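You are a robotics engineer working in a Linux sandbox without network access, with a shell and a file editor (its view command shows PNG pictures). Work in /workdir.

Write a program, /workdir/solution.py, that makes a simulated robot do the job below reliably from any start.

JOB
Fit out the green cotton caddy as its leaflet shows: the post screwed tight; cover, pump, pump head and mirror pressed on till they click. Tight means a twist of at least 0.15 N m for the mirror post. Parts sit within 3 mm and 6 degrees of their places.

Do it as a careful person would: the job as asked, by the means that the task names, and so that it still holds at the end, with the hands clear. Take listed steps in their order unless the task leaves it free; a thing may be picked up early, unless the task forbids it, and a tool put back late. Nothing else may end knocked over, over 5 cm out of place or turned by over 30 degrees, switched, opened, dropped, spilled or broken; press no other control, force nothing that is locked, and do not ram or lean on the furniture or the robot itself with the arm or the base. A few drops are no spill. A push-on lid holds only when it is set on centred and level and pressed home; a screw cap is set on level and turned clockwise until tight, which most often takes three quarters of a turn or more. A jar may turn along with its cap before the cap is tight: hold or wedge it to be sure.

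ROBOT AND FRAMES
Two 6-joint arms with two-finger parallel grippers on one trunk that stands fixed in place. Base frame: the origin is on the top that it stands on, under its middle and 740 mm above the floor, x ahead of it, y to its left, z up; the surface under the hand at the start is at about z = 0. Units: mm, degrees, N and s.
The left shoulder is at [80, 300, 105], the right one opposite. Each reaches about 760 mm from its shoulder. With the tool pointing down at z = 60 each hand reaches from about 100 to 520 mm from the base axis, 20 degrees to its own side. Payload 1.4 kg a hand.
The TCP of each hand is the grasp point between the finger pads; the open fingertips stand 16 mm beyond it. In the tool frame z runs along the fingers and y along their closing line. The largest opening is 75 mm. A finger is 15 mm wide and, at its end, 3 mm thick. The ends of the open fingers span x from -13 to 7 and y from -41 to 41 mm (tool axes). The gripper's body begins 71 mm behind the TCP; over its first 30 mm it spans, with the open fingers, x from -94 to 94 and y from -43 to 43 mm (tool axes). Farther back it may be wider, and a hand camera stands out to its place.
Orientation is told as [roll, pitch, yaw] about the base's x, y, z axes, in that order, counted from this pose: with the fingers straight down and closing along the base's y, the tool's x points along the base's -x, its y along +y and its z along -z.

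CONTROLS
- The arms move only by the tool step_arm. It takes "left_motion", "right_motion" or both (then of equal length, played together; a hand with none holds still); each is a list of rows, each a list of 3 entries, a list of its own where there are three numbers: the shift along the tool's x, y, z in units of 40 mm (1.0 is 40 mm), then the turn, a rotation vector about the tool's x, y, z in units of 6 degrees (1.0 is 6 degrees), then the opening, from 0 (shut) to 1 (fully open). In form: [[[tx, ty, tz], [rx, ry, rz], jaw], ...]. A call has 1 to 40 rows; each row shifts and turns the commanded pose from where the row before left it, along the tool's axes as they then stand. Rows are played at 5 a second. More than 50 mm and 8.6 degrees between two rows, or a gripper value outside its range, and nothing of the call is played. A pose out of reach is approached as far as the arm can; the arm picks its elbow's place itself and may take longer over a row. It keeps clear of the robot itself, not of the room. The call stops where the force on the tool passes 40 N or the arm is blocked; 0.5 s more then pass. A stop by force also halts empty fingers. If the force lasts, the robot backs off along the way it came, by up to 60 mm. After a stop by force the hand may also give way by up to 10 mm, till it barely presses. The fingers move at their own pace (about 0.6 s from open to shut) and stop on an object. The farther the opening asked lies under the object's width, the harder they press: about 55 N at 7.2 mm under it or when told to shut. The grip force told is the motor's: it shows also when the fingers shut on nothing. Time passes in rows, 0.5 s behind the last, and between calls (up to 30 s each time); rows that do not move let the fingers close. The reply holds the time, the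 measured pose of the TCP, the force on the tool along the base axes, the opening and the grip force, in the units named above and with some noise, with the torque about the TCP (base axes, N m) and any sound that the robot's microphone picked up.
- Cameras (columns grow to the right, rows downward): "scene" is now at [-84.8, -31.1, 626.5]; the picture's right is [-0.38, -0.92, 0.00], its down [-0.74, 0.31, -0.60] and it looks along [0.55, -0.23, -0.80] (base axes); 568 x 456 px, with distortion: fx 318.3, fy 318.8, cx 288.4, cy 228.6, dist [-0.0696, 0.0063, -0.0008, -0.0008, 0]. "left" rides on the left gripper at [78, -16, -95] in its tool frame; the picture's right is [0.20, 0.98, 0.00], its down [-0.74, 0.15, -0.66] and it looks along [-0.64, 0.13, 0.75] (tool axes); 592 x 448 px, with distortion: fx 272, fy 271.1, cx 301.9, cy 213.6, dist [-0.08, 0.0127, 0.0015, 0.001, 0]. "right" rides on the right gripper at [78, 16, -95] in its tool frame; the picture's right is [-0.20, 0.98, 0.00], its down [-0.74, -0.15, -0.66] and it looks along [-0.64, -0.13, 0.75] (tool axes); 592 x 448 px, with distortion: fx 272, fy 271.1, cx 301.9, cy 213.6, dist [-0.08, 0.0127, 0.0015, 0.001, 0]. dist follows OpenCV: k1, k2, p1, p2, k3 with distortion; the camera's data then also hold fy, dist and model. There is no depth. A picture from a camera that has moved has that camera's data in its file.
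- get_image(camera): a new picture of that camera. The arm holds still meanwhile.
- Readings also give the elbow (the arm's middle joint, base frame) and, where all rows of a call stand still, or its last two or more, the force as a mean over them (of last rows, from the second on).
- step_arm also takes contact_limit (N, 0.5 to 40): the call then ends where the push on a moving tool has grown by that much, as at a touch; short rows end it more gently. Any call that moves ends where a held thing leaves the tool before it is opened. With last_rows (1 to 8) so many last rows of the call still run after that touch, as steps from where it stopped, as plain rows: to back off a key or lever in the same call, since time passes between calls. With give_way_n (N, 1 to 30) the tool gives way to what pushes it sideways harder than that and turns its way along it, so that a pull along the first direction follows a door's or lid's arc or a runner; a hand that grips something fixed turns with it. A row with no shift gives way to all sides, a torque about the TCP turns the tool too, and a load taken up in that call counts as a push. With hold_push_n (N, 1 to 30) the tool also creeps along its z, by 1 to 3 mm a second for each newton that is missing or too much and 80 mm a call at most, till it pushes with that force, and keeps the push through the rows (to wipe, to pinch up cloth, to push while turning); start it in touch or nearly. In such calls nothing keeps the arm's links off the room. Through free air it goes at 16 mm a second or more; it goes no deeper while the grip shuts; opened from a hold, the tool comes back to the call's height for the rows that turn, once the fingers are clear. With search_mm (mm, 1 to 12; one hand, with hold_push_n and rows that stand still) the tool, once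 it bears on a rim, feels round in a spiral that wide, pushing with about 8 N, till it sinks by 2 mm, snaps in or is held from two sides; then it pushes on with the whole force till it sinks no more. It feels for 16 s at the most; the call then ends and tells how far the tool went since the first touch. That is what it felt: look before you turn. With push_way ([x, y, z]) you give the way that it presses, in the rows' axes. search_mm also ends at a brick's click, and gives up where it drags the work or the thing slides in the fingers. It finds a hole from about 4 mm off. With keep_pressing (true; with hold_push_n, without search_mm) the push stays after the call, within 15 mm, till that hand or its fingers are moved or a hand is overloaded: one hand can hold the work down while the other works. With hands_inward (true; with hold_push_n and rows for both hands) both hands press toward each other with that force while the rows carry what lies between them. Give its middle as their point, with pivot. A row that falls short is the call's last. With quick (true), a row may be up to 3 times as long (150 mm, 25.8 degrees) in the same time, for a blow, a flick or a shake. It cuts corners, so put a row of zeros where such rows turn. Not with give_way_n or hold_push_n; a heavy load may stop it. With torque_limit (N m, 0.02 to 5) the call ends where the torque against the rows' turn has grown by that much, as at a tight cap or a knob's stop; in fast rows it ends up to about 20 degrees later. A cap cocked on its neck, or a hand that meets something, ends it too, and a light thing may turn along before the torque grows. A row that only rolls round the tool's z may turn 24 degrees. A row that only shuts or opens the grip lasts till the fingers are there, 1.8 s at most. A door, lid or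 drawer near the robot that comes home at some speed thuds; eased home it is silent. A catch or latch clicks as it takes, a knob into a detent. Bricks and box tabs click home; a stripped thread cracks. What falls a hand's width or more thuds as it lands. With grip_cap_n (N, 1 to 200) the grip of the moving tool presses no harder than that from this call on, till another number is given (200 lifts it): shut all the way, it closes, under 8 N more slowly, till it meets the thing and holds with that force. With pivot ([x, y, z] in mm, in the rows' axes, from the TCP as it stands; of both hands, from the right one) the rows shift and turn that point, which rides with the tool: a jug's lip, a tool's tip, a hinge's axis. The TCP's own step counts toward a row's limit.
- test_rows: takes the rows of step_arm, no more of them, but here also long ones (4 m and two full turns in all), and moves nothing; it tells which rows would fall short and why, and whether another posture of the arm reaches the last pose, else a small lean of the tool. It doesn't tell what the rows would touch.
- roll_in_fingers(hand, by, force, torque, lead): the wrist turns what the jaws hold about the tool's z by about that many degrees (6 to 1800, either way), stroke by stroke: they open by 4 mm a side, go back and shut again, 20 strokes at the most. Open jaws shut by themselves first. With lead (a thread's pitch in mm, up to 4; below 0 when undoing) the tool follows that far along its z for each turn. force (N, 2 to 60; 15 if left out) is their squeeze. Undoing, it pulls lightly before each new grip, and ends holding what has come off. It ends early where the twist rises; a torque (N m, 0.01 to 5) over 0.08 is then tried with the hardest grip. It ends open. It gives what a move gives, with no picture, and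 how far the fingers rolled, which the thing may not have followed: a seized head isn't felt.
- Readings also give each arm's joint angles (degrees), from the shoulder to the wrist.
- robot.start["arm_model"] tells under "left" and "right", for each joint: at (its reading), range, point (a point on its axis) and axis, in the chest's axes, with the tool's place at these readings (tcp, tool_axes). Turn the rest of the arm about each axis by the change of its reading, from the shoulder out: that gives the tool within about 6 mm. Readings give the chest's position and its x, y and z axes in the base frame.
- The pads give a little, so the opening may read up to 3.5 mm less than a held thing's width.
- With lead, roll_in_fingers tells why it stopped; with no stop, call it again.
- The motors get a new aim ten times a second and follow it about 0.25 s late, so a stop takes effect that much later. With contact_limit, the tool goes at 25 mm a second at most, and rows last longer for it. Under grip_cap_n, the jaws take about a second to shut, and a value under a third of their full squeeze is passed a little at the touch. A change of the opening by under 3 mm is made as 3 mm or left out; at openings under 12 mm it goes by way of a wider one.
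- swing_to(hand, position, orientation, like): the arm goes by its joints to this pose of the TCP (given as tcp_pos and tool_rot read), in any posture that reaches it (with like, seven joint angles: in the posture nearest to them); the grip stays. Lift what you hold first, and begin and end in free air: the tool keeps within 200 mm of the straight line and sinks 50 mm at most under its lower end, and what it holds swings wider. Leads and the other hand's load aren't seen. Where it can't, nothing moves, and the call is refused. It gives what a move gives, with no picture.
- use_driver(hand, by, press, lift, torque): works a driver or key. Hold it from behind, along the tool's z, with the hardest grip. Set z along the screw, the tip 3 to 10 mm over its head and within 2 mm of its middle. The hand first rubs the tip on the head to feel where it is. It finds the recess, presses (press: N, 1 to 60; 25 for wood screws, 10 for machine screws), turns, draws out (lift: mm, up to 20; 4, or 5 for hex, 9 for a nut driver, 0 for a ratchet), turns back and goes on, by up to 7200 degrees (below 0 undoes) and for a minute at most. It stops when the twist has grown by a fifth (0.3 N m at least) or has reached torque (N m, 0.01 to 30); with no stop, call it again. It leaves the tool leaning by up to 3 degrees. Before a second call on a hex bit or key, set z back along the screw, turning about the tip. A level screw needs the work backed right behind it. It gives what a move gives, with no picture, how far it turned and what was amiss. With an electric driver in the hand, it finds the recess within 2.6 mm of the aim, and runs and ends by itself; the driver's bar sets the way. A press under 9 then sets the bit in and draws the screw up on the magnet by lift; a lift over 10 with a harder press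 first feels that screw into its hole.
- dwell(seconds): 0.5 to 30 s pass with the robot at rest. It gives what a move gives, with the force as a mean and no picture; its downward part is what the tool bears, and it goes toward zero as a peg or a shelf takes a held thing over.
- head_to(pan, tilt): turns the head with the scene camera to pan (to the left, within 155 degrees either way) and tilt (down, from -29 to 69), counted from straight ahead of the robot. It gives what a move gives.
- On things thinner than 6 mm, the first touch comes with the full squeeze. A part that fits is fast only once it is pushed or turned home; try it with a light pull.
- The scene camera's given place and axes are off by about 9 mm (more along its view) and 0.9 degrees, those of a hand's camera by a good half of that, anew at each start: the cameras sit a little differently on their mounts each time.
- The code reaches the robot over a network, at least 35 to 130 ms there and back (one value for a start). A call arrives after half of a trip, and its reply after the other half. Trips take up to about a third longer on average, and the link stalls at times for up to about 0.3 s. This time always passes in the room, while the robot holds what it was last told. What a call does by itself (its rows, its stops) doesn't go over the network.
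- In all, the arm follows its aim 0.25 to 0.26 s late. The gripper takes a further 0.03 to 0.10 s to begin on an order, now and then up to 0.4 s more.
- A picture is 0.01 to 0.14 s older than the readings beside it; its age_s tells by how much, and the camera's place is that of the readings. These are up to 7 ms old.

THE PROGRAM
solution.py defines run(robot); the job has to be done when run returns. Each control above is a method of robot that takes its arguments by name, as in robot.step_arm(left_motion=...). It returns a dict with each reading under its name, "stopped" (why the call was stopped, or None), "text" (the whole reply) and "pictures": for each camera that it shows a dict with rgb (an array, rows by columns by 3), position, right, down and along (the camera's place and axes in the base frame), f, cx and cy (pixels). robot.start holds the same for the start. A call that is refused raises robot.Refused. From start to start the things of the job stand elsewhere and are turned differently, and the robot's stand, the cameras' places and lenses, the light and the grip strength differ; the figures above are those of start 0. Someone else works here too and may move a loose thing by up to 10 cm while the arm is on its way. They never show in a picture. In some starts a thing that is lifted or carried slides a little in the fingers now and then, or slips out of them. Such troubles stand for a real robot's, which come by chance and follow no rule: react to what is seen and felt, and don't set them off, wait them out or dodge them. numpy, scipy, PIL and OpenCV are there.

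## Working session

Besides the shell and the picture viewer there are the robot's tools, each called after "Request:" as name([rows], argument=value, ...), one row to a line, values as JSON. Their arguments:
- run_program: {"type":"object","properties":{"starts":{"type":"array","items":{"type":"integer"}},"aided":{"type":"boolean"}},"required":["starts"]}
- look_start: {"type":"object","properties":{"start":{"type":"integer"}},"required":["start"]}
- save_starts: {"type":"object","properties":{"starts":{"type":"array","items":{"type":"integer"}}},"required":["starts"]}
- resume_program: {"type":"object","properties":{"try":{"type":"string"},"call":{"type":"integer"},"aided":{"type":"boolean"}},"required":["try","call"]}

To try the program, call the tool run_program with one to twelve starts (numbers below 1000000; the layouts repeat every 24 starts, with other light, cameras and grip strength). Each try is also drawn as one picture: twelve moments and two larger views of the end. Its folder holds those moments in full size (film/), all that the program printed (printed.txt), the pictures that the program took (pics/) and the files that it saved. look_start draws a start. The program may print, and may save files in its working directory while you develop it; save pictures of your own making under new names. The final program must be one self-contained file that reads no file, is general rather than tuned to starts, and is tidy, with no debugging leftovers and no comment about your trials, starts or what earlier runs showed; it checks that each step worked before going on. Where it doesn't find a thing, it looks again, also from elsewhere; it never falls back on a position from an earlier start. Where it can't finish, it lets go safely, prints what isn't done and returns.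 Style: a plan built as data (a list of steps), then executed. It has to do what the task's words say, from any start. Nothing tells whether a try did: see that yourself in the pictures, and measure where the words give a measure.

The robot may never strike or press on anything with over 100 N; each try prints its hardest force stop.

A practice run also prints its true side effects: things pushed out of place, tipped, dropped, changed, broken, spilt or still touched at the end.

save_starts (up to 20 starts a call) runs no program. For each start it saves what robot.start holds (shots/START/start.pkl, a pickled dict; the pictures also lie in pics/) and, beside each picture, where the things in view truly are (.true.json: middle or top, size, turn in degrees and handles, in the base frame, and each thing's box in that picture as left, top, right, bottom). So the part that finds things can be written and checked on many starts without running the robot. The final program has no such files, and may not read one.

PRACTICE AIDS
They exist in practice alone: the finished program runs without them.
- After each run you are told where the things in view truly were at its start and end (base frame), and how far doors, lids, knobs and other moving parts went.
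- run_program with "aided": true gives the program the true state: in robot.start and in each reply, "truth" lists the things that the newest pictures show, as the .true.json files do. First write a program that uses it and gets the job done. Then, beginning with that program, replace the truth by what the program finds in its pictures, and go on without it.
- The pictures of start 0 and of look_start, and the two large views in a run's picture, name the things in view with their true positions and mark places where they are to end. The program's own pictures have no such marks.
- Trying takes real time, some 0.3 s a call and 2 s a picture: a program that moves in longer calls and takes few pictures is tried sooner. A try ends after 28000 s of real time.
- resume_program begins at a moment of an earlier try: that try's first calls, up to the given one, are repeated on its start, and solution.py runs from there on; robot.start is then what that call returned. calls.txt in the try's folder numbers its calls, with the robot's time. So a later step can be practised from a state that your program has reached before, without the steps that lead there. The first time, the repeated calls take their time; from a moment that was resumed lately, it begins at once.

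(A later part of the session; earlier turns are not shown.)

```bash
cd /workdir; sed -n 1560,1972p solution.py
```

```text
        seen = caddy.edges > .35 and caddy.seen > 60
        shift = caddy.pose @ inv(self.room.poses['caddy']) if seen else np.eye(4)
        if step.host != 'caddy':
            play, guess = PLAY[step.host] + (not seen), shift @ self.room.poses[step.host]
            host = self.measure(picture, step.host, [play, play, .5, .5, .5, .5], guess, shift @ seat)
            if host.edges > .35 and host.seen > 20:
                shift = host.pose @ inv(guess) @ shift
            elif not seen or first and self.hold:
                raise Trouble('the %s is not where it was' % step.host)
        elif not seen:
            raise Trouble('the caddy is not where it was')
        if first and seen and caddy.seen > 150:
            self.move_caddy(flattened(caddy.pose))
        return flattened(shift @ seat, (shift @ seat)[2, 3])

    def see_part(self, picture, name, width, least):
        """Measures a part where it stands; gives the match, or None if less than this share of its edges shows."""
        frame = self.room.poses[name]
        flat = lies(frame) or name != 'cup' and GRIPS[kind(name)].turns is not None
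        leaning = 4 * (not lies(frame) and (name in ('brush', 'spatula') or lean(frame) > 7))
        turns = (0, -30, 30) if name == 'bottle' and width > 3 and not lies(frame) else (0,)
        match = max((self.measure(picture, name, [width, width, .6, leaning, leaning, 1.5 * width * flat],
                                  frame @ spin(2, turn)) for turn in turns), key=lambda match: match.edges)
        if match.edges > least and match.seen > 30:
            self.room.poses[name] = raised(match.pose, frame[2, 3] - match.pose[2, 3])
            return match

    def see_held(self, picture):
        """Measures the held part in the fingers, and notices when it has slid there."""
        hold = self.hold
        guess = picture.tool @ hold.anchor
        about = guess @ pose((0, 0, hold.grip.height), (0, 0, heading(hold.choice.grasp @ spin(2, 90)) + 90))
        spreads = np.array([[1, .5, .6, 1.2, 2.5, 1], [3, .7, 6, 3, 8, 1]])
        spreads[:, 3] += max(hold.grip.rolls) / 6       # a disc may roll between the fingers
        spreads[:, [0, 2, 4]] *= not hold.edge_on       # these do not show from the edge
        match, slid = (self.measure(picture, hold.name, spread, guess, about) for spread in spreads)
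        if slid.edges > match.edges + .1:
            match, hold.anchor = slid, inv(picture.tool) @ slid.pose
        if match.edges < .2 or hold.lost():
            raise Trouble('the %s is not in the hand as it should be' % hold.name)
        hold.pose = inv(picture.tool) @ match.pose

    def line_up(self, step, first=False):
        """Looks at the held part and at its seat; gives the seat."""
        hold, picture = self.hold, self.hold.arm.look()
        self.see_held(picture)
        seat = self.see_seat(picture, step, first)
        if hold.edge_on and (hold.foot() - seat[:3, 3])[2] > step.rims[0] - 2:
            hold.pitch_to_foot(picture)
            self.see_held(picture)
        return seat

    def inspect(self, arm, step):
        """Looks whether a part that was let go sits on its seat."""
        picture = arm.look()
        seat = self.see_seat(picture, step, True)
        guess = pose((seat - self.seat(step))[:3, 3]) @ self.room.poses[step.part]
        match = self.measure(picture, step.part, [1, 1, 3, 1.5, 1.5, 1], guess)
        if match.edges + match.colour < .6 or (match.pose - guess)[2, 3] > 4.5:
            self.fitted.remove(step.part)
            self.fallen.append(step.part)
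            del self.room.poses[step.part]
            raise Trouble('the %s does not sit in its place' % step.part)

    # ---- handling

    def headroom(self, arm, tool, name):
        """How far to raise the tool from a grip on this part for the fingers to be over it, as far as the arm can."""
        over = (SHAPES[kind(name)].hull - [0, 0, GRIPS[kind(name)].height]) @ self.room.poses[name][2, :3]
        heights = np.arange(over.max() + 25, 0, -3)
        return next((h for h in heights if arm.margin(arm.joints_for(raised(tool, h))) > 2.5), 0)

    def chooser(self, step, seat):
        return lambda arms: choose(self.room, arms, step, seat, self.attempt)

    def approach(self, name, chooser):
        """Brings a hand over a part, and chooses anew while what it sees there differs much; gives the last choice."""
        poses, opening, arm = self.room.poses, GRIPS[kind(name)].width + SPARE, None
        for _ in range(4):
            choice = chooser([arm]) or chooser([arm.twin]) if arm else chooser(self.arms.values())
            if choice is None:
                raise Trouble('no hand can bring the %s to its place' % name)
            arm, planned = choice.arm, poses[name] @ choice.grasp
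            bearable = tightness(self.room, arm, planned, opening, 20, [name]) + 1
            self.park(arm.twin)
            for lookout in arm.tool_at(LOOKOUTS[arm.side]) if arm.rests < 3 else ():
                self.travel(arm, lookout, wanted=40)
                arm.settle(lookout)
            arm.grip(opening)
            self.travel(arm, raised(planned, self.headroom(arm, planned, name)))
            self.look_over(arm, name)
            grasp = poses[name] @ choice.grasp
            if apart(grasp, planned) < 8 and norm(twist(inv(planned) @ grasp)[3:]) < 8:
                if tightness(self.room, arm, grasp, opening, 20, [name]) < bearable:
                    return choice
        raise Trouble('the %s is seen differently from each side' % name)

    def look_over(self, arm, name):
        """Measures the part under a hand, and its neighbours."""
        poses = self.room.poses
        if not self.attempt:
            self.watch()
        picture = arm.look()
        for other in LOOSE + list(RACK_SEATS):
            if other in poses and other not in self.fitted + [name] and apart(poses[other], poses[name]) < 120:
                self.see_part(picture, other, 3, .5)
        if not (self.see_part(picture, name, 5, .31) or self.see_part(picture, name, 12, .45)):
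            if name not in self.fitted:
                self.misses.append((name, poses.pop(name)))
            raise Trouble('the %s is not where it was' % name)

    def grasp(self, name, choice):
        """Lowers the hand round a part, looking as it goes, and shuts the fingers on it."""
        arm, grip, poses, bias = choice.arm, GRIPS[kind(name)], self.room.poses, np.zeros(3)
        arm.slide(raised(poses[name] @ choice.grasp, self.headroom(arm, poses[name] @ choice.grasp, name) - 8))
        above = self.see_part(arm.look(), name, 1.5, .4)
        for _ in range(4):
            arm.descend(pose(bias) @ poses[name] @ choice.grasp)
            picture = arm.look()
            match = self.see_part(picture, name, 1.5, .4 if grip.width > 6 or not above else above.edges - .12)
            frame = match.pose if match else poses[name]
            short = (frame @ choice.grasp - picture.tool)[:3, 3]
            if norm(short) < 3:
                break
            bias = np.clip(bias + .45 * short, -4, 4)
        if norm(short) > 6:
            raise Trouble('the hand does not get down to the %s' % name)
        if not self.attempt:
            self.watch()
        width, held = arm.shut(grip.force), inv(picture.tool) @ frame
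        if not grip.width * .6 < width < grip.width + 3:
            raise Trouble('the fingers did not close on the %s' % name)
        self.hold = Hold(name, choice, pose((0, -(held @ [0, 0, grip.height, 1])[1], 0)) @ held, poses.pop(name))

    def lift(self):
        arm = self.hold.arm
        arm.slide(raised(arm.tool_at(arm.target), lift_from(self.hold.home)), 10)
        self.see_held(arm.look())

    def pass_rim(self, step, seat, rim):
        """Pecks with the held part till it sinks past a rim at this height over the seat; gives the seat."""
        hold, arm, bias = self.hold, self.hold.arm, np.zeros(3)
        aim = hold.tool_for(seat)
        arm.slide(raised(aim, rim + 4), 4)
        seat = self.line_up(step)
        for aside in PECKS:
            aim = pose(aside * unit(aim[:3, 0] * [1, 1, 0])) @ hold.tool_for(seat)
            clear = raised(arm.tool(), max(0, rim + 2 - (hold.foot() - seat[:3, 3])[2]))
            arm.follow(arm.joints_for(np.array([clear] + [pose(bias + [0, 0, rim + z]) @ aim for z in (5, 5, 3)])))
            bias[:2] = np.clip(bias[:2] - .7 * (arm.tool() @ hold.pose - aim @ hold.pose)[:2, 3], -5, 5)
            arm.follow(arm.joints_for(np.array([pose(bias + [0, 0, rim + z]) @ aim for z in (2, 1, -1, -3, -5, -7)])))
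            seat = self.line_up(step)
            over = (hold.foot() - seat[:3, 3])[2] - rim
            if over < -2.5:
                return seat
            hold.lower_by(np.clip(.7 * over, 0, 3))
        raise Trouble('the %s does not go in' % step.part)

    def press_home(self, step, seat):
        """Lowers the held part on to its seat and presses as its step needs; tells whether it is home."""
        hold, arm, point = self.hold, self.hold.arm, seat[:3, 3]
        if step.finish == 'slide':
            arm.slide(raised(hold.tool_for(seat), step.rims[0] - 14), 4)
            return True
        arm.slide(hold.tool_for(seat), 4)
        for force in FORCES[step.finish]:
            arm.push(point, [force] * 3)
            short = (hold.foot() - point)[2]
            home = {'press': arm.clicked, 'screw': short < 7.5,
                    'set': short < 2.5 or force == FORCES['set'][-1] and short < step.rims[-1] - 6}[step.finish]
            if home:
                break
        arm.push(point, [0] * 2)
        return home

    def place(self, step):
        """Takes the held part to its seat and sets or presses it in."""
        hold, arm = self.hold, self.hold.arm
        self.travel(arm, raised(hold.tool_for(self.seat(step)), step.rims[0] + 16), hold.load(), wanted=12)
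        seat, arm.clicked = self.line_up(step, True), False
        for rim in step.rims:
            seat = self.pass_rim(step, seat, rim)
        for _ in range(3):
            if self.press_home(step, seat):
                hold.home = hold.seated(self.seat(step))
                return self.fitted.append(step.part)
            over = (hold.foot() - seat[:3, 3])[2] - step.rims[-1]
            hold.lower_by(over * (abs(over) < 4))
            seat = self.pass_rim(step, seat, step.rims[-1])
        raise Trouble('the %s does not go home' % step.part)

    def let_go(self, spare=7):
        """Opens the fingers round the held part, which stands at its home, and lifts the hand off it."""
        hold, arm = self.hold, self.hold.arm
        arm.play(arm.joints()[None])
        arm.grip(hold.grip.width + spare)
        self.room.poses[hold.name], self.traces[hold.name], self.hold = hold.home, hold.home, None
        arm.slide(raised(arm.tool(), self.headroom(arm, arm.tool(), hold.name)), 8)

    def hold_caddy(self, arm, post):
        """Sets the shut fingers into the caddy's far well and presses on its floor."""
        tool, room = choose_press(self.room, arm, post)
        if tool is None:
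            raise Trouble('the %s hand cannot hold the caddy' % arm.side)
        arm.grip(0, PRESSER.force)
        self.travel(arm, raised(tool, 30), room=room)
        arm.slide(tool)
        arm.push(moved(tool, [0, 0, PRESSER.depth]), [4, 8, 10, 10])

    @staticmethod
    def stroke(arm, foot, way):
        """The joint angles that turn the tool round the upright through this point, as far as the arm can."""
        level = tool_pose((*foot[:2], arm.tool()[2, 3]), heading(arm.tool() @ DOWN))
        path = arm.joints_for(level @ spin(2, way * np.arange(0, 250, 6)))
        return path[:np.argmax(np.r_[arm.margin(path), 0][1:] < 4) + 1]

    def screw(self):
        """Turns the held post clockwise, stroke by stroke, until the wrist stays bent under the twist."""
        arm, foot, twists = self.hold.arm, self.hold.home[:3, 3], [0, 0]
        self.hold_caddy(arm.twin, foot)
        for _ in range(14):
            path = self.stroke(arm, foot, 1)
            for part in np.array_split(path, 1 + len(path) // 11):
                part = np.vstack([part, part[-1:]])
                arm.follow(part, 3 * arm.bends(part, foot))
                twists.append((arm.target - arm.joints())[5] * STIFFNESS[5])
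                if np.median(twists[-3:]) > TIGHT:
                    return
            arm.play(arm.joints()[None])
            arm.grip(40)
            arm.follow(self.stroke(arm, foot, -1))
            arm.shake(arm.tool_at(arm.target))
            arm.shut(55)
        raise Trouble('the post does not get tight')

    def do(self, step):
        """Carries out a step of the plan, or what is left of it after a trouble."""
        name = step.part
        if name in self.fitted and step.finish != 'screw':
            return
        if self.strayed('caddy'):
            self.drag_caddy_back()
        if name not in self.fitted and self.may_have_fallen(name):
            self.find_fallen(name)
        if name not in self.room.poses:
            raise Trouble('the %s is not to be seen' % name)
        if lies(self.room.poses[name]):
            self.stand_up(name)
        if self.strayed(name) and not self.chooser(step, self.seat(step))(self.arms.values()):
            self.bring_back(name)
        choice = self.approach(name, self.chooser(step, self.seat(step)))
        self.grasp(name, choice)
        if name not in self.fitted:
            self.lift()
            self.place(step)
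        if step.finish == 'screw':
            self.screw()
            self.stand_back()
        else:
            self.let_go()
        if step.finish in ('set', 'slide'):
            self.inspect(choice.arm, step)

    # ---- when something goes wrong

    def strayed(self, name):
        return name not in self.fitted and apart(self.room.poses[name], self.first_poses[name]) > 25

    def may_have_fallen(self, name):
        poses = self.room.poses
        return name in self.traces and (name in self.fallen or self.attempt > 1 or lies(poses.get(name, np.eye(4))))

    def find_fallen(self, name):
        """Finds how a part rests by looking at it closely: where the survey saw it, and where it was before."""
        poses, shape, found = self.room.poses, SHAPES[kind(name)], []
        guesses, trace = [poses[name]] if name in poses else [], flattened(shape.middle(self.traces[name]))
        for guess in guesses + [trace] * all(apart(shape.middle(guess), trace) > 15 for guess in guesses):
            arm, tool = choose_view(self.room, self.arms.values(), name, shape.middle(guess))
            if arm is not None:
                self.park(arm.twin)
                arm.grip(75)
                self.travel(arm, tool)
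                picture = arm.look()
                picture.blockers = np.vstack([picture.own, self.room.blockers([name])])
                found += sight_fallen(picture, self.room, name, guess)
        self.misses += [(name, guess) for guess in guesses if all(apart(guess, seen.pose) > 15 for seen in found)]
        poses.pop(name, None)
        if found:
            poses[name] = self.traces[name] = max(found, key=lambda sighting: sighting.merit).pose

    def drag_caddy_back(self):
        """Draws the caddy by the wall of a free well to where it first stood, if the way there is free."""
        poses, goal = self.room.poses, self.first_poses['caddy']
        way = np.vstack([moved(frame, SHAPES['caddy'].hull[::2]) for frame in between(poses['caddy'], goal, 10, 3)])
        pinch = choose_pinch(self.room, self.arms.values(), self.fitted, goal)
        if pinch is None or self.room.distances(way, ['caddy'] + self.fitted).min() < 2:
            return
        arm, grip, tool = pinch
        self.stand_back()
        arm.grip(grip.width + SPARE)
        self.travel(arm, raised(poses['caddy'] @ tool, 30))
        self.see_seat(arm.look(), Step('wall', 'caddy', tool[:3, 3], (), None), True)
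        arm.slide(poses['caddy'] @ tool)
        if arm.shut(grip.force) < grip.width * .6:
            raise Trouble('the fingers did not close on the caddy')
        for force in range(4, 24, 3):
            rest, path = (goal @ tool - arm.tool())[:3, 3] * [1, 1, 0], arm.line(goal @ tool, 8)
            if norm(rest) < 6:
                break
            arm.follow(path, arm.bends(path, arm.tool_at(path)[:, :3, 3], force * unit(rest) + [0, 0, 3]))
        arm.play(arm.joints()[None])
        arm.grip(grip.width + SPARE)
        self.move_caddy(flattened(arm.tool() @ inv(tool)))
        self.stand_back()
        self.survey()

    def bring_back(self, name):
        """Returns a part to where it first stood, from a place where the hand that has to fit it cannot take it."""
        home = self.first_poses[name]
        if self.room.distances(moved(home, SHAPES[kind(name)].hull), [name]).min() > 3:
            self.shift(name, self.chooser(Step(name, None, None, (6,), 'set'), home))

    def stand_up(self, name):
        """Stands a part that lies on its side up again."""
        for afresh in (self.attempt > 1, False, False):
            self.shift(name, lambda arms: choose_righting(self.room, arms, name, afresh))
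            if not lies(self.room.poses[name]):
                return
        raise Trouble('the %s cannot be stood up' % name)

    def shift(self, name, chooser):
        """Brings a part to another pose on the table."""
        choice = self.approach(name, chooser)
        self.grasp(name, choice)
        self.lift()
        self.put_down(self.hold.seated(choice.goal))

    def put_down(self, home):
        """Sets the held part down at this pose."""
        hold, arm, lift = self.hold, self.hold.arm, lift_from(home)
        self.travel(arm, raised(home @ inv(hold.pose), lift), hold.load(), wanted=12)
        with suppress(Trouble):
            self.see_held(arm.look())
        arm.shake(raised(home @ inv(hold.pose), lift - 8))
        arm.slide(home @ inv(hold.pose), 4)
        if home is not hold.home and hold.foot()[2] > home[2, 3] + 8:
            raise Trouble('the %s cannot be set down there' % hold.name)
        hold.home = home
        self.let_go(SPARE)

    def put_back(self):
        """Sets the held part down where it came from, turned to suit the arm; where it is, if that keeps failing."""
        hold, arm = self.hold, self.hold.arm

        def cost(turn):
            tool = hold.home @ spin(2, turn) @ inv(hold.pose)
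            return abs(turn) / 20 + tightness(self.room, arm, tool, hold.grip.width + SPARE, 20, [])

        hold.returns += 1
        if hold.returns < 3:
            keyed = lies(hold.home) or hold.name in RACK_SEATS and hold.grip.turns
            hold.home = hold.home @ spin(2, 0 if keyed else min(wrap(np.arange(0, 360, 30)), key=cost))
            return self.put_down(hold.home)
        frame = arm.tool() @ hold.pose
        rest = self.room.on_top(raised(frame, -hold.shape.bottom(frame)), hold.name)
        hold.home = min(frame, rest, key=hold.shape.bottom)
        self.fallen.append(hold.name)
        arm.slide(hold.home @ inv(hold.pose), 4)
        self.let_go(SPARE)

    def stand_back(self):
        """Empties the hands and takes them out of the way."""
        if self.hold and self.hold.name in self.fitted:
            self.let_go()
        elif self.hold and not self.hold.lost():
            self.put_back()
        elif self.hold:
            self.fallen.append(self.hold.name)
            self.traces[self.hold.name], self.hold = pose(self.hold.foot()), None
        for arm in self.arms.values():
            if arm.opening == 0 and arm.reading('width') > 2:
                arm.grip(arm.reading('width') + SPARE)
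            self.park(arm)

    def persist(self, action, subject):
        """Does something; after a trouble it stands back, looks at everything anew and tries again."""
        for self.attempt in range(ATTEMPTS):
            try:
                for arm in self.arms.values() if self.attempt > 1 else ():
                    arm.doubt_aim()
                if self.attempt:
                    self.stand_back()
                    self.survey()
                return action(subject)
            except (Trouble, self.robot.Refused) as trouble:
                if self.attempt == ATTEMPTS - 1:
                    raise
                print('Trying again: %s.' % trouble)


def run(robot):
    job, undone = Job(robot), list(PLAN)
    try:
        job.get_ready()
        while undone:
            job.persist(job.do, undone[0])
            del undone[0]
    except Exception as trouble:
        print('Not fitted: %s (%s).' % (', '.join(step.part for step in undone), trouble))
    for _ in range(4):
        with suppress(Trouble, robot.Refused):
            return job.stand_back()
    print('The hands are not clear.')
```

Request:
run_program(starts=[44,148,149,150,151,152,153,154,156,157,158,159])

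```text
start 44: the simulator could not run this start; take another

start 148: the program ran to its end; ended at 1096 s after 691 calls; force stops 0; side effects: none; picture: runs/058_start148/film.png
truly, at the start (base frame, mm): caddy base middle [250.0, -53.0, 16.0], turned -96.0 degrees; ring dish middle [356.0, -188.0, 7.0], turned -74.0 degrees; pad tube middle [287.0, 139.0, 39.0], turned -96.0 degrees; bud pot middle [435.0, 3.0, 20.0], turned -111.0 degrees; toner bottle middle [454.0, 149.0, 35.0], turned -111.0 degrees; cotton pad stack middle [253.0, 223.0, 15.0], turned -86.0 degrees; cotton pad stack middle [373.0, 214.0, 15.0], turned -79.0 degrees; cotton bud bundle middle [474.0, 82.0, 36.0], turned -96.0 degrees; tube lid middle [370.0, 123.0, 14.0], turned -97.0 degrees; face brush middle [327.0, -323.0, 78.0], turned -108.0 degrees; cream spatula middle [375.0, -338.0, 68.0], turned -18.0 degrees; mirror post middle [285.0, -223.0, 49.0], turned -77.0 degrees; toner pump middle [279.0, -308.0, 39.0], turned -108.0 degrees; bud cover middle [440.0, -148.0, 27.0], turned -73.0 degrees; pump head middle [473.0, -238.0, 11.0], turned -86.0 degrees; swivel mirror middle [429.0, -355.0, 84.0], turned -108.0 degrees
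truly, at the end (base frame, mm): caddy base middle [250.0, -53.0, 16.0], turned -97.0 degrees; ring dish middle [251.0, -153.0, 25.0], turned -29.0 degrees; pad tube middle [261.0, 44.0, 44.0], turned -112.0 degrees; bud pot middle [252.0, -25.0, 25.0], turned -133.0 degrees; toner bottle middle [245.0, -87.0, 40.0], turned 173.0 degrees; cotton pad stack middle [259.0, 44.0, 24.0], turned -115.0 degrees; cotton pad stack middle [260.0, 45.0, 54.0], turned -113.0 degrees; cotton bud bundle middle [251.0, -25.0, 45.0], turned -127.0 degrees; tube lid middle [260.0, 44.0, 90.0], turned -117.0 degrees; face brush middle [213.0, -128.0, 57.0], turned -58.0 degrees; cream spatula middle [209.0, -163.0, 47.0], turned 84.0 degrees; mirror post middle [251.0, -153.0, 71.0], turned -7.0 degrees; toner pump middle [245.0, -87.0, 58.0], turned -45.0 degrees; bud cover middle [252.0, -25.0, 62.0], turned -45.0 degrees; pump head middle [245.0, -87.0, 94.0], turned -34.0 degrees; swivel mirror middle [251.0, -153.0, 151.0], turned -96.0 degrees
Trying again: the pot has been moved.

start 149: the program ran to its end; ended at 1246 s after 1427 calls; force stops 0; side effects: none; picture: runs/058_start149/film.png
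truly, at the start (base frame, mm): caddy base middle [264.0, -140.0, 16.0], turned -91.0 degrees; ring dish middle [361.0, -227.0, 7.0], turned -92.0 degrees; pad tube middle [299.0, 47.0, 39.0], turned -95.0 degrees; bud pot middle [439.0, -174.0, 20.0], turned -86.0 degrees; toner bottle middle [438.0, 103.0, 35.0], turned -96.0 degrees; cotton pad stack middle [260.0, 128.0, 15.0], turned -116.0 degrees; cotton pad stack middle [469.0, -14.0, 15.0], turned -88.0 degrees; cotton bud bundle middle [465.0, -91.0, 36.0], turned -93.0 degrees; tube lid middle [389.0, 1.0, 14.0], turned -78.0 degrees; face brush middle [313.0, -447.0, 78.0], turned -87.0 degrees; cream spatula middle [363.0, -445.0, 68.0], turned 3.0 degrees; mirror post middle [296.0, -355.0, 49.0], turned -122.0 degrees; bud cover middle [374.0, -301.0, 27.0], turned -96.0 degrees; pump head middle [452.0, -359.0, 11.0], turned -88.0 degrees; swivel mirror middle [420.0, -442.0, 84.0], turned -87.0 degrees; drawer divider middle [411.0, 276.0, 17.0], turned -90.0 degrees
truly, at the end (base frame, mm): caddy base middle [264.0, -140.0, 16.0], turned -91.0 degrees; ring dish middle [274.0, -239.0, 25.0], turned -120.0 degrees; pad tube middle [266.0, -43.0, 44.0], turned -108.0 degrees; bud pot middle [264.0, -112.0, 25.0], turned -45.0 degrees; toner bottle middle [264.0, -174.0, 40.0], turned -92.0 degrees; cotton pad stack middle [265.0, -42.0, 24.0], turned -137.0 degrees; cotton pad stack middle [265.0, -43.0, 54.0], turned -86.0 degrees; cotton bud bundle middle [263.0, -113.0, 45.0], turned -62.0 degrees; tube lid middle [265.0, -43.0, 90.0], turned -96.0 degrees; face brush middle [235.0, -219.0, 57.0], turned -12.0 degrees; cream spatula middle [234.0, -254.0, 47.0], turned 89.0 degrees; mirror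 post middle [275.0, -239.0, 71.0], turned -35.0 degrees; toner pump middle [264.0, -174.0, 58.0], turned -60.0 degrees; bud cover middle [264.0, -112.0, 62.0], turned -52.0 degrees; pump head middle [264.0, -174.0, 94.0], turned -60.0 degrees; swivel mirror middle [275.0, -239.0, 151.0], turned -91.0 degrees
Trying again: the hand does not get down to the pads 2.
Trying again: the hand does not get down to the pads 2.

start 150: the program ran to its end; ended at 1126 s after 1180 calls; force stops 0; side effects: none; picture: runs/058_start150/film.png
truly, at the start (base frame, mm): caddy base middle [248.0, -52.0, 16.0], turned -96.0 degrees; ring dish middle [420.0, -61.0, 7.0], turned -115.0 degrees; pad tube middle [251.0, 140.0, 39.0], turned -86.0 degrees; bud pot middle [366.0, 41.0, 20.0], turned -76.0 degrees; toner bottle middle [501.0, 185.0, 35.0], turned -67.0 degrees; cotton pad stack middle [150.0, 216.0, 15.0], turned -102.0 degrees; cotton pad stack middle [402.0, 221.0, 15.0], turned -106.0 degrees; cotton bud bundle middle [454.0, 101.0, 36.0], turned -68.0 degrees; tube lid middle [329.0, 142.0, 14.0], turned -84.0 degrees; face brush middle [320.0, -340.0, 78.0], turned -95.0 degrees; cream spatula middle [370.0, -345.0, 68.0], turned -5.0 degrees; mirror post middle [184.0, -247.0, 49.0], turned -103.0 degrees; toner pump middle [270.0, -336.0, 39.0], turned -95.0 degrees; bud cover middle [380.0, -230.0, 27.0], turned -81.0 degrees; pump head middle [424.0, -160.0, 11.0], turned -87.0 degrees; swivel mirror middle [426.0, -350.0, 84.0], turned -95.0 degrees
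truly, at the end (base frame, mm): caddy base middle [248.0, -52.0, 16.0], turned -96.0 degrees; ring dish middle [250.0, -152.0, 25.0], turned -110.0 degrees; pad tube middle [257.0, 44.0, 44.0], turned -100.0 degrees; bud pot middle [250.0, -25.0, 25.0], turned -97.0 degrees; toner bottle middle [244.0, -87.0, 40.0], turned 174.0 degrees; cotton pad stack middle [257.0, 44.0, 24.0], turned -167.0 degrees; cotton pad stack middle [257.0, 43.0, 54.0], turned -146.0 degrees; cotton bud bundle middle [249.0, -24.0, 45.0], turned -101.0 degrees; tube lid middle [256.0, 45.0, 90.0], turned -107.0 degrees; face brush middle [212.0, -128.0, 57.0], turned -36.0 degrees; cream spatula middle [208.0, -164.0, 47.0], turned 84.0 degrees; mirror post middle [251.0, -152.0, 71.0], turned 12.0 degrees; toner pump middle [244.0, -87.0, 58.0], turned -29.0 degrees; bud cover middle [250.0, -25.0, 62.0], turned -36.0 degrees; pump head middle [244.0, -87.0, 94.0], turned -58.0 degrees; swivel mirror middle [251.0, -152.0, 151.0], turned -96.0 degrees

start 151: the program ran to its end; ended at 1034 s after 675 calls; force stops 0; side effects: none; picture: runs/058_start151/film.png
truly, at the start (base frame, mm): caddy base middle [280.0, -47.0, 16.0], turned -93.0 degrees; ring dish middle [385.0, -96.0, 7.0], turned -119.0 degrees; pad tube middle [201.0, 173.0, 39.0], turned -59.0 degrees; bud pot middle [440.0, -2.0, 20.0], turned -96.0 degrees; toner bottle middle [478.0, 171.0, 35.0], turned -71.0 degrees; cotton pad stack middle [295.0, 228.0, 15.0], turned -71.0 degrees; cotton pad stack middle [379.0, 225.0, 15.0], turned -64.0 degrees; cotton bud bundle middle [488.0, 81.0, 36.0], turned -101.0 degrees; tube lid middle [387.0, 109.0, 14.0], turned -124.0 degrees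; face brush middle [378.0, -303.0, 78.0], turned -108.0 degrees; cream spatula middle [425.0, -319.0, 68.0], turned -18.0 degrees; mirror post middle [174.0, -223.0, 49.0], turned -109.0 degrees; toner pump middle [330.0, -288.0, 39.0], turned -108.0 degrees; bud cover middle [472.0, -105.0, 27.0], turned -87.0 degrees; pump head middle [381.0, -191.0, 11.0], turned -115.0 degrees; swivel mirror middle [480.0, -336.0, 84.0], turned -108.0 degrees
truly, at the end (base frame, mm): caddy base middle [280.0, -48.0, 16.0], turned -93.0 degrees; ring dish middle [286.0, -147.0, 25.0], turned -117.0 degrees; pad tube middle [285.0, 49.0, 44.0], turned -66.0 degrees; bud pot middle [281.0, -19.0, 25.0], turned -80.0 degrees; toner bottle middle [277.0, -82.0, 40.0], turned 177.0 degrees; cotton pad stack middle [285.0, 50.0, 24.0], turned -104.0 degrees; cotton pad stack middle [284.0, 49.0, 54.0], turned -93.0 degrees; cotton bud bundle middle [280.0, -19.0, 45.0], turned -130.0 degrees; tube lid middle [285.0, 50.0, 90.0], turned -142.0 degrees; face brush middle [247.0, -125.0, 57.0], turned -63.0 degrees; cream spatula middle [245.0, -160.0, 47.0], turned 87.0 degrees; mirror post middle [287.0, -147.0, 71.0], turned -101.0 degrees; toner pump middle [277.0, -82.0, 58.0], turned -50.0 degrees; bud cover middle [281.0, -19.0, 62.0], turned -60.0 degrees; pump head middle [277.0, -82.0, 94.0], turned -89.0 degrees; swivel mirror middle [287.0, -147.0, 151.0], turned -94.0 degrees

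start 152: the program ran to its end; ended at 1052 s after 903 calls; force stops 0; side effects: none; picture: runs/058_start152/film.png
truly, at the start (base frame, mm): caddy base middle [237.0, -57.0, 16.0], turned -112.0 degrees; ring dish middle [392.0, -71.0, 7.0], turned -95.0 degrees; pad tube middle [186.0, 138.0, 39.0], turned -67.0 degrees; bud pot middle [379.0, 54.0, 20.0], turned -87.0 degrees; toner bottle middle [479.0, 223.0, 35.0], turned -113.0 degrees; cotton pad stack middle [235.0, 220.0, 15.0], turned -92.0 degrees; cotton pad stack middle [409.0, 145.0, 15.0], turned -104.0 degrees; cotton bud bundle middle [466.0, 77.0, 36.0], turned -93.0 degrees; tube lid middle [288.0, 136.0, 14.0], turned -88.0 degrees; face brush middle [371.0, -329.0, 78.0], turned -70.0 degrees; cream spatula middle [418.0, -312.0, 68.0], turned 20.0 degrees; mirror post middle [250.0, -256.0, 49.0], turned -88.0 degrees; toner pump middle [324.0, -346.0, 39.0], turned -70.0 degrees; bud cover middle [469.0, -61.0, 27.0], turned -94.0 degrees; pump head middle [420.0, -138.0, 11.0], turned -122.0 degrees; swivel mirror middle [471.0, -293.0, 84.0], turned -70.0 degrees
truly, at the end (base frame, mm): caddy base middle [237.0, -57.0, 16.0], turned -112.0 degrees; ring dish middle [211.0, -154.0, 25.0], turned -70.0 degrees; pad tube middle [273.0, 33.0, 44.0], turned -67.0 degrees; bud pot middle [248.0, -31.0, 25.0], turned -96.0 degrees; toner bottle middle [224.0, -88.0, 40.0], turned 158.0 degrees; cotton pad stack middle [273.0, 33.0, 54.0], turned -120.0 degrees; cotton pad stack middle [272.0, 33.0, 24.0], turned -118.0 degrees; cotton bud bundle middle [247.0, -31.0, 45.0], turned -126.0 degrees; tube lid middle [272.0, 33.0, 90.0], turned -120.0 degrees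; face brush middle [181.0, -120.0, 57.0], turned -24.0 degrees; cream spatula middle [168.0, -152.0, 47.0], turned 68.0 degrees; mirror post middle [212.0, -154.0, 71.0], turned -1.0 degrees; toner pump middle [224.0, -88.0, 58.0], turned -39.0 degrees; bud cover middle [248.0, -31.0, 62.0], turned -69.0 degrees; pump head middle [224.0, -88.0, 94.0], turned -95.0 degrees; swivel mirror middle [212.0, -154.0, 151.0], turned -112.0 degrees

start 153: the program ran to its end; ended at 1059 s after 802 calls; force stops 0; side effects: none; picture: runs/058_start153/film.png
truly, at the start (base frame, mm): caddy base middle [289.0, -153.0, 16.0], turned -88.0 degrees; ring dish middle [323.0, -340.0, 7.0], turned -97.0 degrees; pad tube middle [286.0, 49.0, 39.0], turned -88.0 degrees; bud pot middle [451.0, -154.0, 20.0], turned -85.0 degrees; toner bottle middle [452.0, 73.0, 35.0], turned -102.0 degrees; cotton pad stack middle [214.0, 132.0, 15.0], turned -61.0 degrees; cotton pad stack middle [343.0, 137.0, 15.0], turned -99.0 degrees; cotton bud bundle middle [472.0, -50.0, 36.0], turned -85.0 degrees; tube lid middle [373.0, 40.0, 14.0], turned -85.0 degrees; cream spatula middle [300.0, -434.0, 68.0], turned 6.0 degrees; mirror post middle [226.0, -340.0, 49.0], turned -65.0 degrees; bud cover middle [457.0, -229.0, 27.0], turned -93.0 degrees; pump head middle [408.0, -320.0, 11.0], turned -57.0 degrees; swivel mirror middle [356.0, -428.0, 84.0], turned -84.0 degrees; drawer divider middle [411.0, 276.0, 17.0], turned -90.0 degrees; drawer divider middle [455.0, 276.0, 17.0], turned -90.0 degrees
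truly, at the end (base frame, mm): caddy base middle [288.0, -154.0, 16.0], turned -89.0 degrees; ring dish middle [304.0, -253.0, 25.0], turned -122.0 degrees; pad tube middle [285.0, -57.0, 44.0], turned -97.0 degrees; bud pot middle [288.0, -126.0, 25.0], turned -83.0 degrees; toner bottle middle [289.0, -188.0, 40.0], turned -179.0 degrees; cotton pad stack middle [285.0, -56.0, 24.0], turned -83.0 degrees; cotton pad stack middle [285.0, -56.0, 54.0], turned -125.0 degrees; cotton bud bundle middle [287.0, -127.0, 45.0], turned -64.0 degrees; tube lid middle [285.0, -57.0, 90.0], turned -103.0 degrees; face brush middle [263.0, -234.0, 57.0], turned 5.0 degrees; cream spatula middle [263.0, -269.0, 47.0], turned 92.0 degrees; mirror post middle [304.0, -252.0, 71.0], turned 16.0 degrees; toner pump middle [289.0, -188.0, 58.0], turned 67.0 degrees; bud cover middle [288.0, -126.0, 62.0], turned -49.0 degrees; pump head middle [289.0, -188.0, 94.0], turned -41.0 degrees; swivel mirror middle [304.0, -252.0, 151.0], turned -88.0 degrees

start 154: the program ran to its end; ended at 1077 s after 846 calls; force stops 0; side effects: none; picture: runs/058_start154/film.png
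truly, at the start (base frame, mm): caddy base middle [265.0, -53.0, 16.0], turned -85.0 degrees; ring dish middle [378.0, -96.0, 7.0], turned -89.0 degrees; pad tube middle [226.0, 140.0, 39.0], turned -70.0 degrees; bud pot middle [458.0, -42.0, 20.0], turned -80.0 degrees; toner bottle middle [485.0, 185.0, 35.0], turned -89.0 degrees; cotton pad stack middle [230.0, 244.0, 15.0], turned -82.0 degrees; cotton pad stack middle [318.0, 150.0, 15.0], turned -64.0 degrees; cotton bud bundle middle [413.0, 117.0, 36.0], turned -109.0 degrees; tube lid middle [373.0, 5.0, 14.0], turned -81.0 degrees; face brush middle [364.0, -311.0, 78.0], turned -104.0 degrees; cream spatula middle [412.0, -323.0, 68.0], turned -14.0 degrees; mirror post middle [198.0, -241.0, 49.0], turned -84.0 degrees; toner pump middle [315.0, -300.0, 39.0], turned -104.0 degrees; bud cover middle [468.0, -140.0, 27.0], turned -83.0 degrees; pump head middle [417.0, -220.0, 11.0], turned -79.0 degrees; swivel mirror middle [468.0, -336.0, 84.0], turned -104.0 degrees
truly, at the end (base frame, mm): caddy base middle [265.0, -53.0, 16.0], turned -85.0 degrees; ring dish middle [286.0, -151.0, 25.0], turned -88.0 degrees; pad tube middle [257.0, 44.0, 44.0], turned -78.0 degrees; bud pot middle [263.0, -26.0, 25.0], turned -60.0 degrees; toner bottle middle [268.0, -87.0, 40.0], turned -175.0 degrees; cotton pad stack middle [257.0, 44.0, 24.0], turned -87.0 degrees; cotton pad stack middle [256.0, 45.0, 54.0], turned -87.0 degrees; cotton bud bundle middle [262.0, -25.0, 45.0], turned -140.0 degrees; tube lid middle [257.0, 45.0, 90.0], turned -62.0 degrees; face brush middle [243.0, -135.0, 57.0], turned -46.0 degrees; cream spatula middle [246.0, -169.0, 47.0], turned 95.0 degrees; mirror post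 middle [286.0, -151.0, 71.0], turned -52.0 degrees; toner pump middle [268.0, -87.0, 58.0], turned -44.0 degrees; bud cover middle [263.0, -26.0, 62.0], turned -37.0 degrees; pump head middle [268.0, -87.0, 94.0], turned -47.0 degrees; swivel mirror middle [286.0, -151.0, 151.0], turned -85.0 degrees

start 156: the program ran to its end; ended at 1062 s after 704 calls; force stops 0; side effects: none; picture: runs/058_start156/film.png
truly, at the start (base frame, mm): caddy base middle [279.0, -57.0, 16.0], turned -97.0 degrees; ring dish middle [452.0, -42.0, 7.0], turned -82.0 degrees; pad tube middle [214.0, 138.0, 39.0], turned -119.0 degrees; bud pot middle [387.0, 45.0, 20.0], turned -90.0 degrees; toner bottle middle [485.0, 163.0, 35.0], turned -71.0 degrees; cotton pad stack middle [226.0, 224.0, 15.0], turned -82.0 degrees; cotton pad stack middle [405.0, 146.0, 15.0], turned -115.0 degrees; cotton bud bundle middle [462.0, 71.0, 36.0], turned -91.0 degrees; tube lid middle [323.0, 136.0, 14.0], turned -88.0 degrees; face brush middle [334.0, -334.0, 78.0], turned -88.0 degrees; cream spatula middle [384.0, -335.0, 68.0], turned 2.0 degrees; mirror post middle [313.0, -254.0, 49.0], turned -68.0 degrees; toner pump middle [284.0, -335.0, 39.0], turned -88.0 degrees; bud cover middle [478.0, -154.0, 27.0], turned -94.0 degrees; pump head middle [473.0, -221.0, 11.0], turned -71.0 degrees; swivel mirror middle [441.0, -331.0, 84.0], turned -88.0 degrees
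truly, at the end (base frame, mm): caddy base middle [279.0, -57.0, 16.0], turned -98.0 degrees; ring dish middle [278.0, -156.0, 25.0], turned -81.0 degrees; pad tube middle [291.0, 40.0, 44.0], turned -122.0 degrees; bud pot middle [282.0, -28.0, 25.0], turned -70.0 degrees; toner bottle middle [274.0, -91.0, 40.0], turned 172.0 degrees; cotton pad stack middle [291.0, 40.0, 54.0], turned -107.0 degrees; cotton pad stack middle [291.0, 39.0, 24.0], turned -117.0 degrees; cotton bud bundle middle [282.0, -27.0, 45.0], turned -118.0 degrees; tube lid middle [291.0, 40.0, 90.0], turned -106.0 degrees; face brush middle [241.0, -132.0, 57.0], turned -35.0 degrees; cream spatula middle [236.0, -167.0, 47.0], turned 83.0 degrees; mirror post middle [279.0, -157.0, 71.0], turned 10.0 degrees; toner pump middle [274.0, -91.0, 58.0], turned -49.0 degrees; bud cover middle [282.0, -28.0, 62.0], turned -62.0 degrees; pump head middle [274.0, -91.0, 94.0], turned -21.0 degrees; swivel mirror middle [279.0, -157.0, 151.0], turned -97.0 degrees

start 157: the program ran to its end; ended at 1107 s after 889 calls; force stops 0; side effects: none; picture: runs/058_start157/film.png
truly, at the start (base frame, mm): caddy base middle [254.0, -48.0, 16.0], turned -95.0 degrees; ring dish middle [364.0, -109.0, 7.0], turned -61.0 degrees; pad tube middle [286.0, 141.0, 39.0], turned -93.0 degrees; bud pot middle [440.0, 4.0, 20.0], turned -73.0 degrees; toner bottle middle [483.0, 191.0, 35.0], turned -105.0 degrees; cotton pad stack middle [183.0, 217.0, 15.0], turned -90.0 degrees; cotton pad stack middle [363.0, 234.0, 15.0], turned -87.0 degrees; cotton bud bundle middle [494.0, 123.0, 36.0], turned -75.0 degrees; tube lid middle [386.0, 122.0, 14.0], turned -74.0 degrees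; face brush middle [381.0, -302.0, 78.0], turned -94.0 degrees; cream spatula middle [435.0, -305.0, 68.0], turned -3.0 degrees; mirror post middle [348.0, -237.0, 49.0], turned -99.0 degrees; toner pump middle [335.0, -300.0, 39.0], turned -93.0 degrees; bud cover middle [458.0, -86.0, 27.0], turned -105.0 degrees; pump head middle [411.0, -185.0, 11.0], turned -94.0 degrees; swivel mirror middle [492.0, -308.0, 84.0], turned -93.0 degrees
truly, at the end (base frame, mm): caddy base middle [254.0, -48.0, 16.0], turned -96.0 degrees; ring dish middle [257.0, -147.0, 26.0], turned -55.0 degrees; pad tube middle [263.0, 49.0, 44.0], turned -109.0 degrees; bud pot middle [257.0, -19.0, 25.0], turned -92.0 degrees; toner bottle middle [250.0, -81.0, 40.0], turned 174.0 degrees; cotton pad stack middle [262.0, 49.0, 54.0], turned -154.0 degrees; cotton pad stack middle [262.0, 50.0, 24.0], turned -127.0 degrees; cotton bud bundle middle [256.0, -18.0, 45.0], turned -111.0 degrees; tube lid middle [262.0, 49.0, 90.0], turned -96.0 degrees; face brush middle [219.0, -124.0, 57.0], turned -45.0 degrees; cream spatula middle [215.0, -158.0, 47.0], turned 84.0 degrees; mirror post middle [258.0, -148.0, 71.0], turned -31.0 degrees; toner pump middle [250.0, -81.0, 58.0], turned -45.0 degrees; bud cover middle [257.0, -19.0, 62.0], turned -79.0 degrees; pump head middle [250.0, -81.0, 94.0], turned -64.0 degrees; swivel mirror middle [258.0, -148.0, 151.0], turned -95.0 degrees
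Trying again: the pot has been moved.

start 158: the program ran to its end; ended at 1119 s after 1270 calls; force stops 0; side effects: none; picture: runs/058_start158/film.png
truly, at the start (base frame, mm): caddy base middle [246.0, -49.0, 16.0], turned -88.0 degrees; ring dish middle [390.0, -130.0, 7.0], turned -84.0 degrees; pad tube middle [287.0, 137.0, 39.0], turned -94.0 degrees; bud pot middle [431.0, 14.0, 20.0], turned -91.0 degrees; toner bottle middle [478.0, 169.0, 35.0], turned -124.0 degrees; cotton pad stack middle [180.0, 242.0, 15.0], turned -61.0 degrees; cotton pad stack middle [279.0, 239.0, 15.0], turned -102.0 degrees; cotton bud bundle middle [483.0, 95.0, 36.0], turned -97.0 degrees; tube lid middle [382.0, 135.0, 14.0], turned -95.0 degrees; face brush middle [275.0, -333.0, 78.0], turned -75.0 degrees; cream spatula middle [323.0, -320.0, 68.0], turned 15.0 degrees; mirror post middle [322.0, -242.0, 49.0], turned -61.0 degrees; toner pump middle [227.0, -346.0, 39.0], turned -75.0 degrees; bud cover middle [475.0, -66.0, 27.0], turned -75.0 degrees; pump head middle [396.0, -209.0, 11.0], turned -57.0 degrees; swivel mirror middle [378.0, -305.0, 84.0], turned -75.0 degrees
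truly, at the end (base frame, mm): caddy base middle [247.0, -49.0, 16.0], turned -88.0 degrees; ring dish middle [264.0, -147.0, 26.0], turned -74.0 degrees; pad tube middle [242.0, 49.0, 44.0], turned -113.0 degrees; bud pot middle [245.0, -21.0, 25.0], turned -115.0 degrees; toner bottle middle [248.0, -83.0, 40.0], turned -178.0 degrees; cotton pad stack middle [241.0, 49.0, 24.0], turned -148.0 degrees; cotton pad stack middle [242.0, 50.0, 54.0], turned -113.0 degrees; cotton bud bundle middle [245.0, -20.0, 45.0], turned -133.0 degrees; tube lid middle [242.0, 48.0, 90.0], turned -123.0 degrees; face brush middle [222.0, -130.0, 57.0], turned -16.0 degrees; cream spatula middle [223.0, -165.0, 47.0], turned 92.0 degrees; mirror post middle [264.0, -147.0, 71.0], turned 22.0 degrees; toner pump middle [248.0, -83.0, 58.0], turned 98.0 degrees; bud cover middle [245.0, -21.0, 62.0], turned -31.0 degrees; pump head middle [248.0, -83.0, 94.0], turned -21.0 degrees; swivel mirror middle [264.0, -147.0, 151.0], turned -87.0 degrees

start 159: the program ran to its end; ended at 1134 s after 1200 calls; force stops 0; side effects: none; picture: runs/058_start159/film.png
truly, at the start (base frame, mm): caddy base middle [263.0, -158.0, 16.0], turned -76.0 degrees; ring dish middle [389.0, -177.0, 7.0], turned -70.0 degrees; pad tube middle [192.0, 52.0, 39.0], turned -121.0 degrees; bud pot middle [471.0, -113.0, 20.0], turned -99.0 degrees; toner bottle middle [437.0, 106.0, 35.0], turned -103.0 degrees; cotton pad stack middle [188.0, 143.0, 15.0], turned -65.0 degrees; cotton pad stack middle [293.0, 132.0, 15.0], turned -85.0 degrees; cotton bud bundle middle [473.0, 32.0, 36.0], turned -86.0 degrees; tube lid middle [335.0, 37.0, 14.0], turned -99.0 degrees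; cream spatula middle [313.0, -395.0, 68.0], turned 10.0 degrees; mirror post middle [300.0, -327.0, 49.0], turned -90.0 degrees; bud cover middle [459.0, -253.0, 27.0], turned -90.0 degrees; pump head middle [455.0, -332.0, 11.0], turned -112.0 degrees; swivel mirror middle [369.0, -385.0, 84.0], turned -80.0 degrees; drawer divider middle [411.0, 276.0, 17.0], turned -90.0 degrees; drawer divider middle [455.0, 276.0, 17.0], turned -90.0 degrees
truly, at the end (base frame, mm): caddy base middle [263.0, -158.0, 16.0], turned -76.0 degrees; ring dish middle [298.0, -251.0, 25.0], turned -79.0 degrees; pad tube middle [240.0, -63.0, 44.0], turned -138.0 degrees; bud pot middle [256.0, -130.0, 25.0], turned -81.0 degrees; toner bottle middle [271.0, -191.0, 40.0], turned -166.0 degrees; cotton pad stack middle [239.0, -64.0, 24.0], turned -87.0 degrees; cotton pad stack middle [239.0, -62.0, 54.0], turned -97.0 degrees; cotton bud bundle middle [255.0, -130.0, 45.0], turned -119.0 degrees; tube lid middle [239.0, -63.0, 90.0], turned -120.0 degrees; face brush middle [255.0, -242.0, 57.0], turned 8.0 degrees; cream spatula middle [263.0, -275.0, 47.0], turned -77.0 degrees; mirror post middle [299.0, -251.0, 71.0], turned -32.0 degrees; toner pump middle [271.0, -191.0, 58.0], turned -64.0 degrees; bud cover middle [256.0, -130.0, 62.0], turned -27.0 degrees; pump head middle [271.0, -191.0, 94.0], turned -66.0 degrees; swivel mirror middle [299.0, -251.0, 151.0], turned -76.0 degrees
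```

```bash
cd /workdir; cat dev/check.py | head -60; python dev/check.py 058 2>&1 | tail -30; grep -n "^GRIPS" -A22 solution.py; grep -n "^PLAN" -A22 solution.py; cp solution.py dev/final_058.py; cp -r src src_058
```

```text
# check.py RUN : troubles and the true end state in the caddy's frame, from the logs
import sys,glob,re,pickle,numpy as np
for r in sorted(glob.glob(f'/workdir/runs/{sys.argv[1]}_*'),key=lambda s:int(s.split('start')[1])):
    t=open(r+'/out.txt').read()
    print(r.split('_')[1],'slid',t.count('SLID'),'out',t.count('left the tool'),'strokes',1+max([int(x) for x in re.findall(r'turn (\d+) z',t)],default=-1),'maxpeck',max([int(x) for x in re.findall(r'  at \d+ (\d+) ',t)],default=0),re.findall(r'TROUBLE (.*)',t),'Traceback' in t or '')
Traceback (most recent call last):
  File "/workdir/dev/check.py", line 4, in <module>
    t=open(r+'/out.txt').read()
      ~~~~^^^^^^^^^^^^^^
FileNotFoundError: [Errno 2] No such file or directory: '/workdir/runs/058_start148/out.txt'
329:GRIPS = {
330-    'dish': Grip(52, 11, 10, 20),
331-    'post': Grip(22, 78, 3, 30),
332-    'pot': Grip(54, 27, 7, 25),
333-    'bottle': Grip(40, 47, 3, 30, (0, 90, 180, 270)),
334-    'tube': Grip(58, 66, 2, 15),
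335-    'pads': Grip(50, 25, 8, 6),
336-    'bundle': Grip(41, 57, 3, 12),
337-    'pump': Grip(29, 50.5, 9, 50),
338-    'cover': Grip(54, 42, 3, 30),
339-    'head': Grip(34, 16.5, 6, 50),
340-    'lid': Grip(18, 22.5, 8, 20),
341-    'spatula': Grip(4, 72, 2, 25, (0, 180)),
342-    'brush': Grip(23, 95, 2, 20),
343-    'mirror': Grip(64, 48, 0, 50, (90, 270), (0, 12, -12, 24, -24)),
344-}
345-
346-# A step: the part, the thing that takes it, its seat in that thing's frame, the heights over the seat at which it has
347-# to pass a rim, and how it is finished: set down, let slide down a tube, pressed till it clicks or screwed tight.
348-Step = namedtuple('Step', 'part host seat rims finish')
349-PLAN = [
350-    Step('dish', 'caddy', (99, 13, 19), (13,), 'set'),
351-    Step('post', 'caddy', (99, 13, 22.4), (10,), 'screw'),
349:PLAN = [
350-    Step('dish', 'caddy', (99, 13, 19), (13,), 'set'),
351-    Step('post', 'caddy', (99, 13, 22.4), (10,), 'screw'),
352-    Step('pot', 'caddy', (-28, 0, 5), (13,), 'set'),
353-    Step('bottle', 'caddy', (34, 0, 5), (13,), 'set'),
354-    Step('tube', 'caddy', (-97, 0, 5), (13,), 'set'),
355-    Step('pads 1', 'tube', (0, 0, 4), (74,), 'slide'),
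356-    Step('pads 2', 'tube', (0, 0, 34), (44,), 'slide'),
357-    Step('bundle', 'pot', (0, 0, 4), (36,), 'set'),
358-    Step('pump', 'bottle', (0, 0, 18), (51, 11), 'press'),
359-    Step('cover', 'pot', (0, 0, 30), (46, 10), 'press'),
360-    Step('head', 'pump', (0, 0, 61), (9,), 'press'),
361-    Step('lid', 'tube', (0, 0, 71), (7,), 'set'),
362-    Step('spatula', 'caddy', (114, -28.2, 3), (15,), 'set'),
363-    Step('brush', 'caddy', (79, -28.2, 3), (15,), 'set'),
364-    Step('mirror', 'post', (0, 0, 87), (10,), 'press'),
365-]
366-PLAY = {'tube': .6, 'pot': .8, 'bottle': 1.2, 'pump': 1.3, 'post': .8}   # how far a host may stand off its seat
367-WELLS = {'tube': 29.8, 'pot': 27.8, 'bottle': 20.9}     # half the width of each part's well
368-CADDY_SIDE, CADDY_TOP, RACK_TOP = 42.9, 17.1, 44
369-RACK_SEATS = {'pump': pose((-78, 0, 4)), 'brush': pose((-28, 0, 24)), 'spatula': pose((22, 0, 24)),
370-              'mirror': pose((79, 0, 44), (0, 0, 90))}
371-
```

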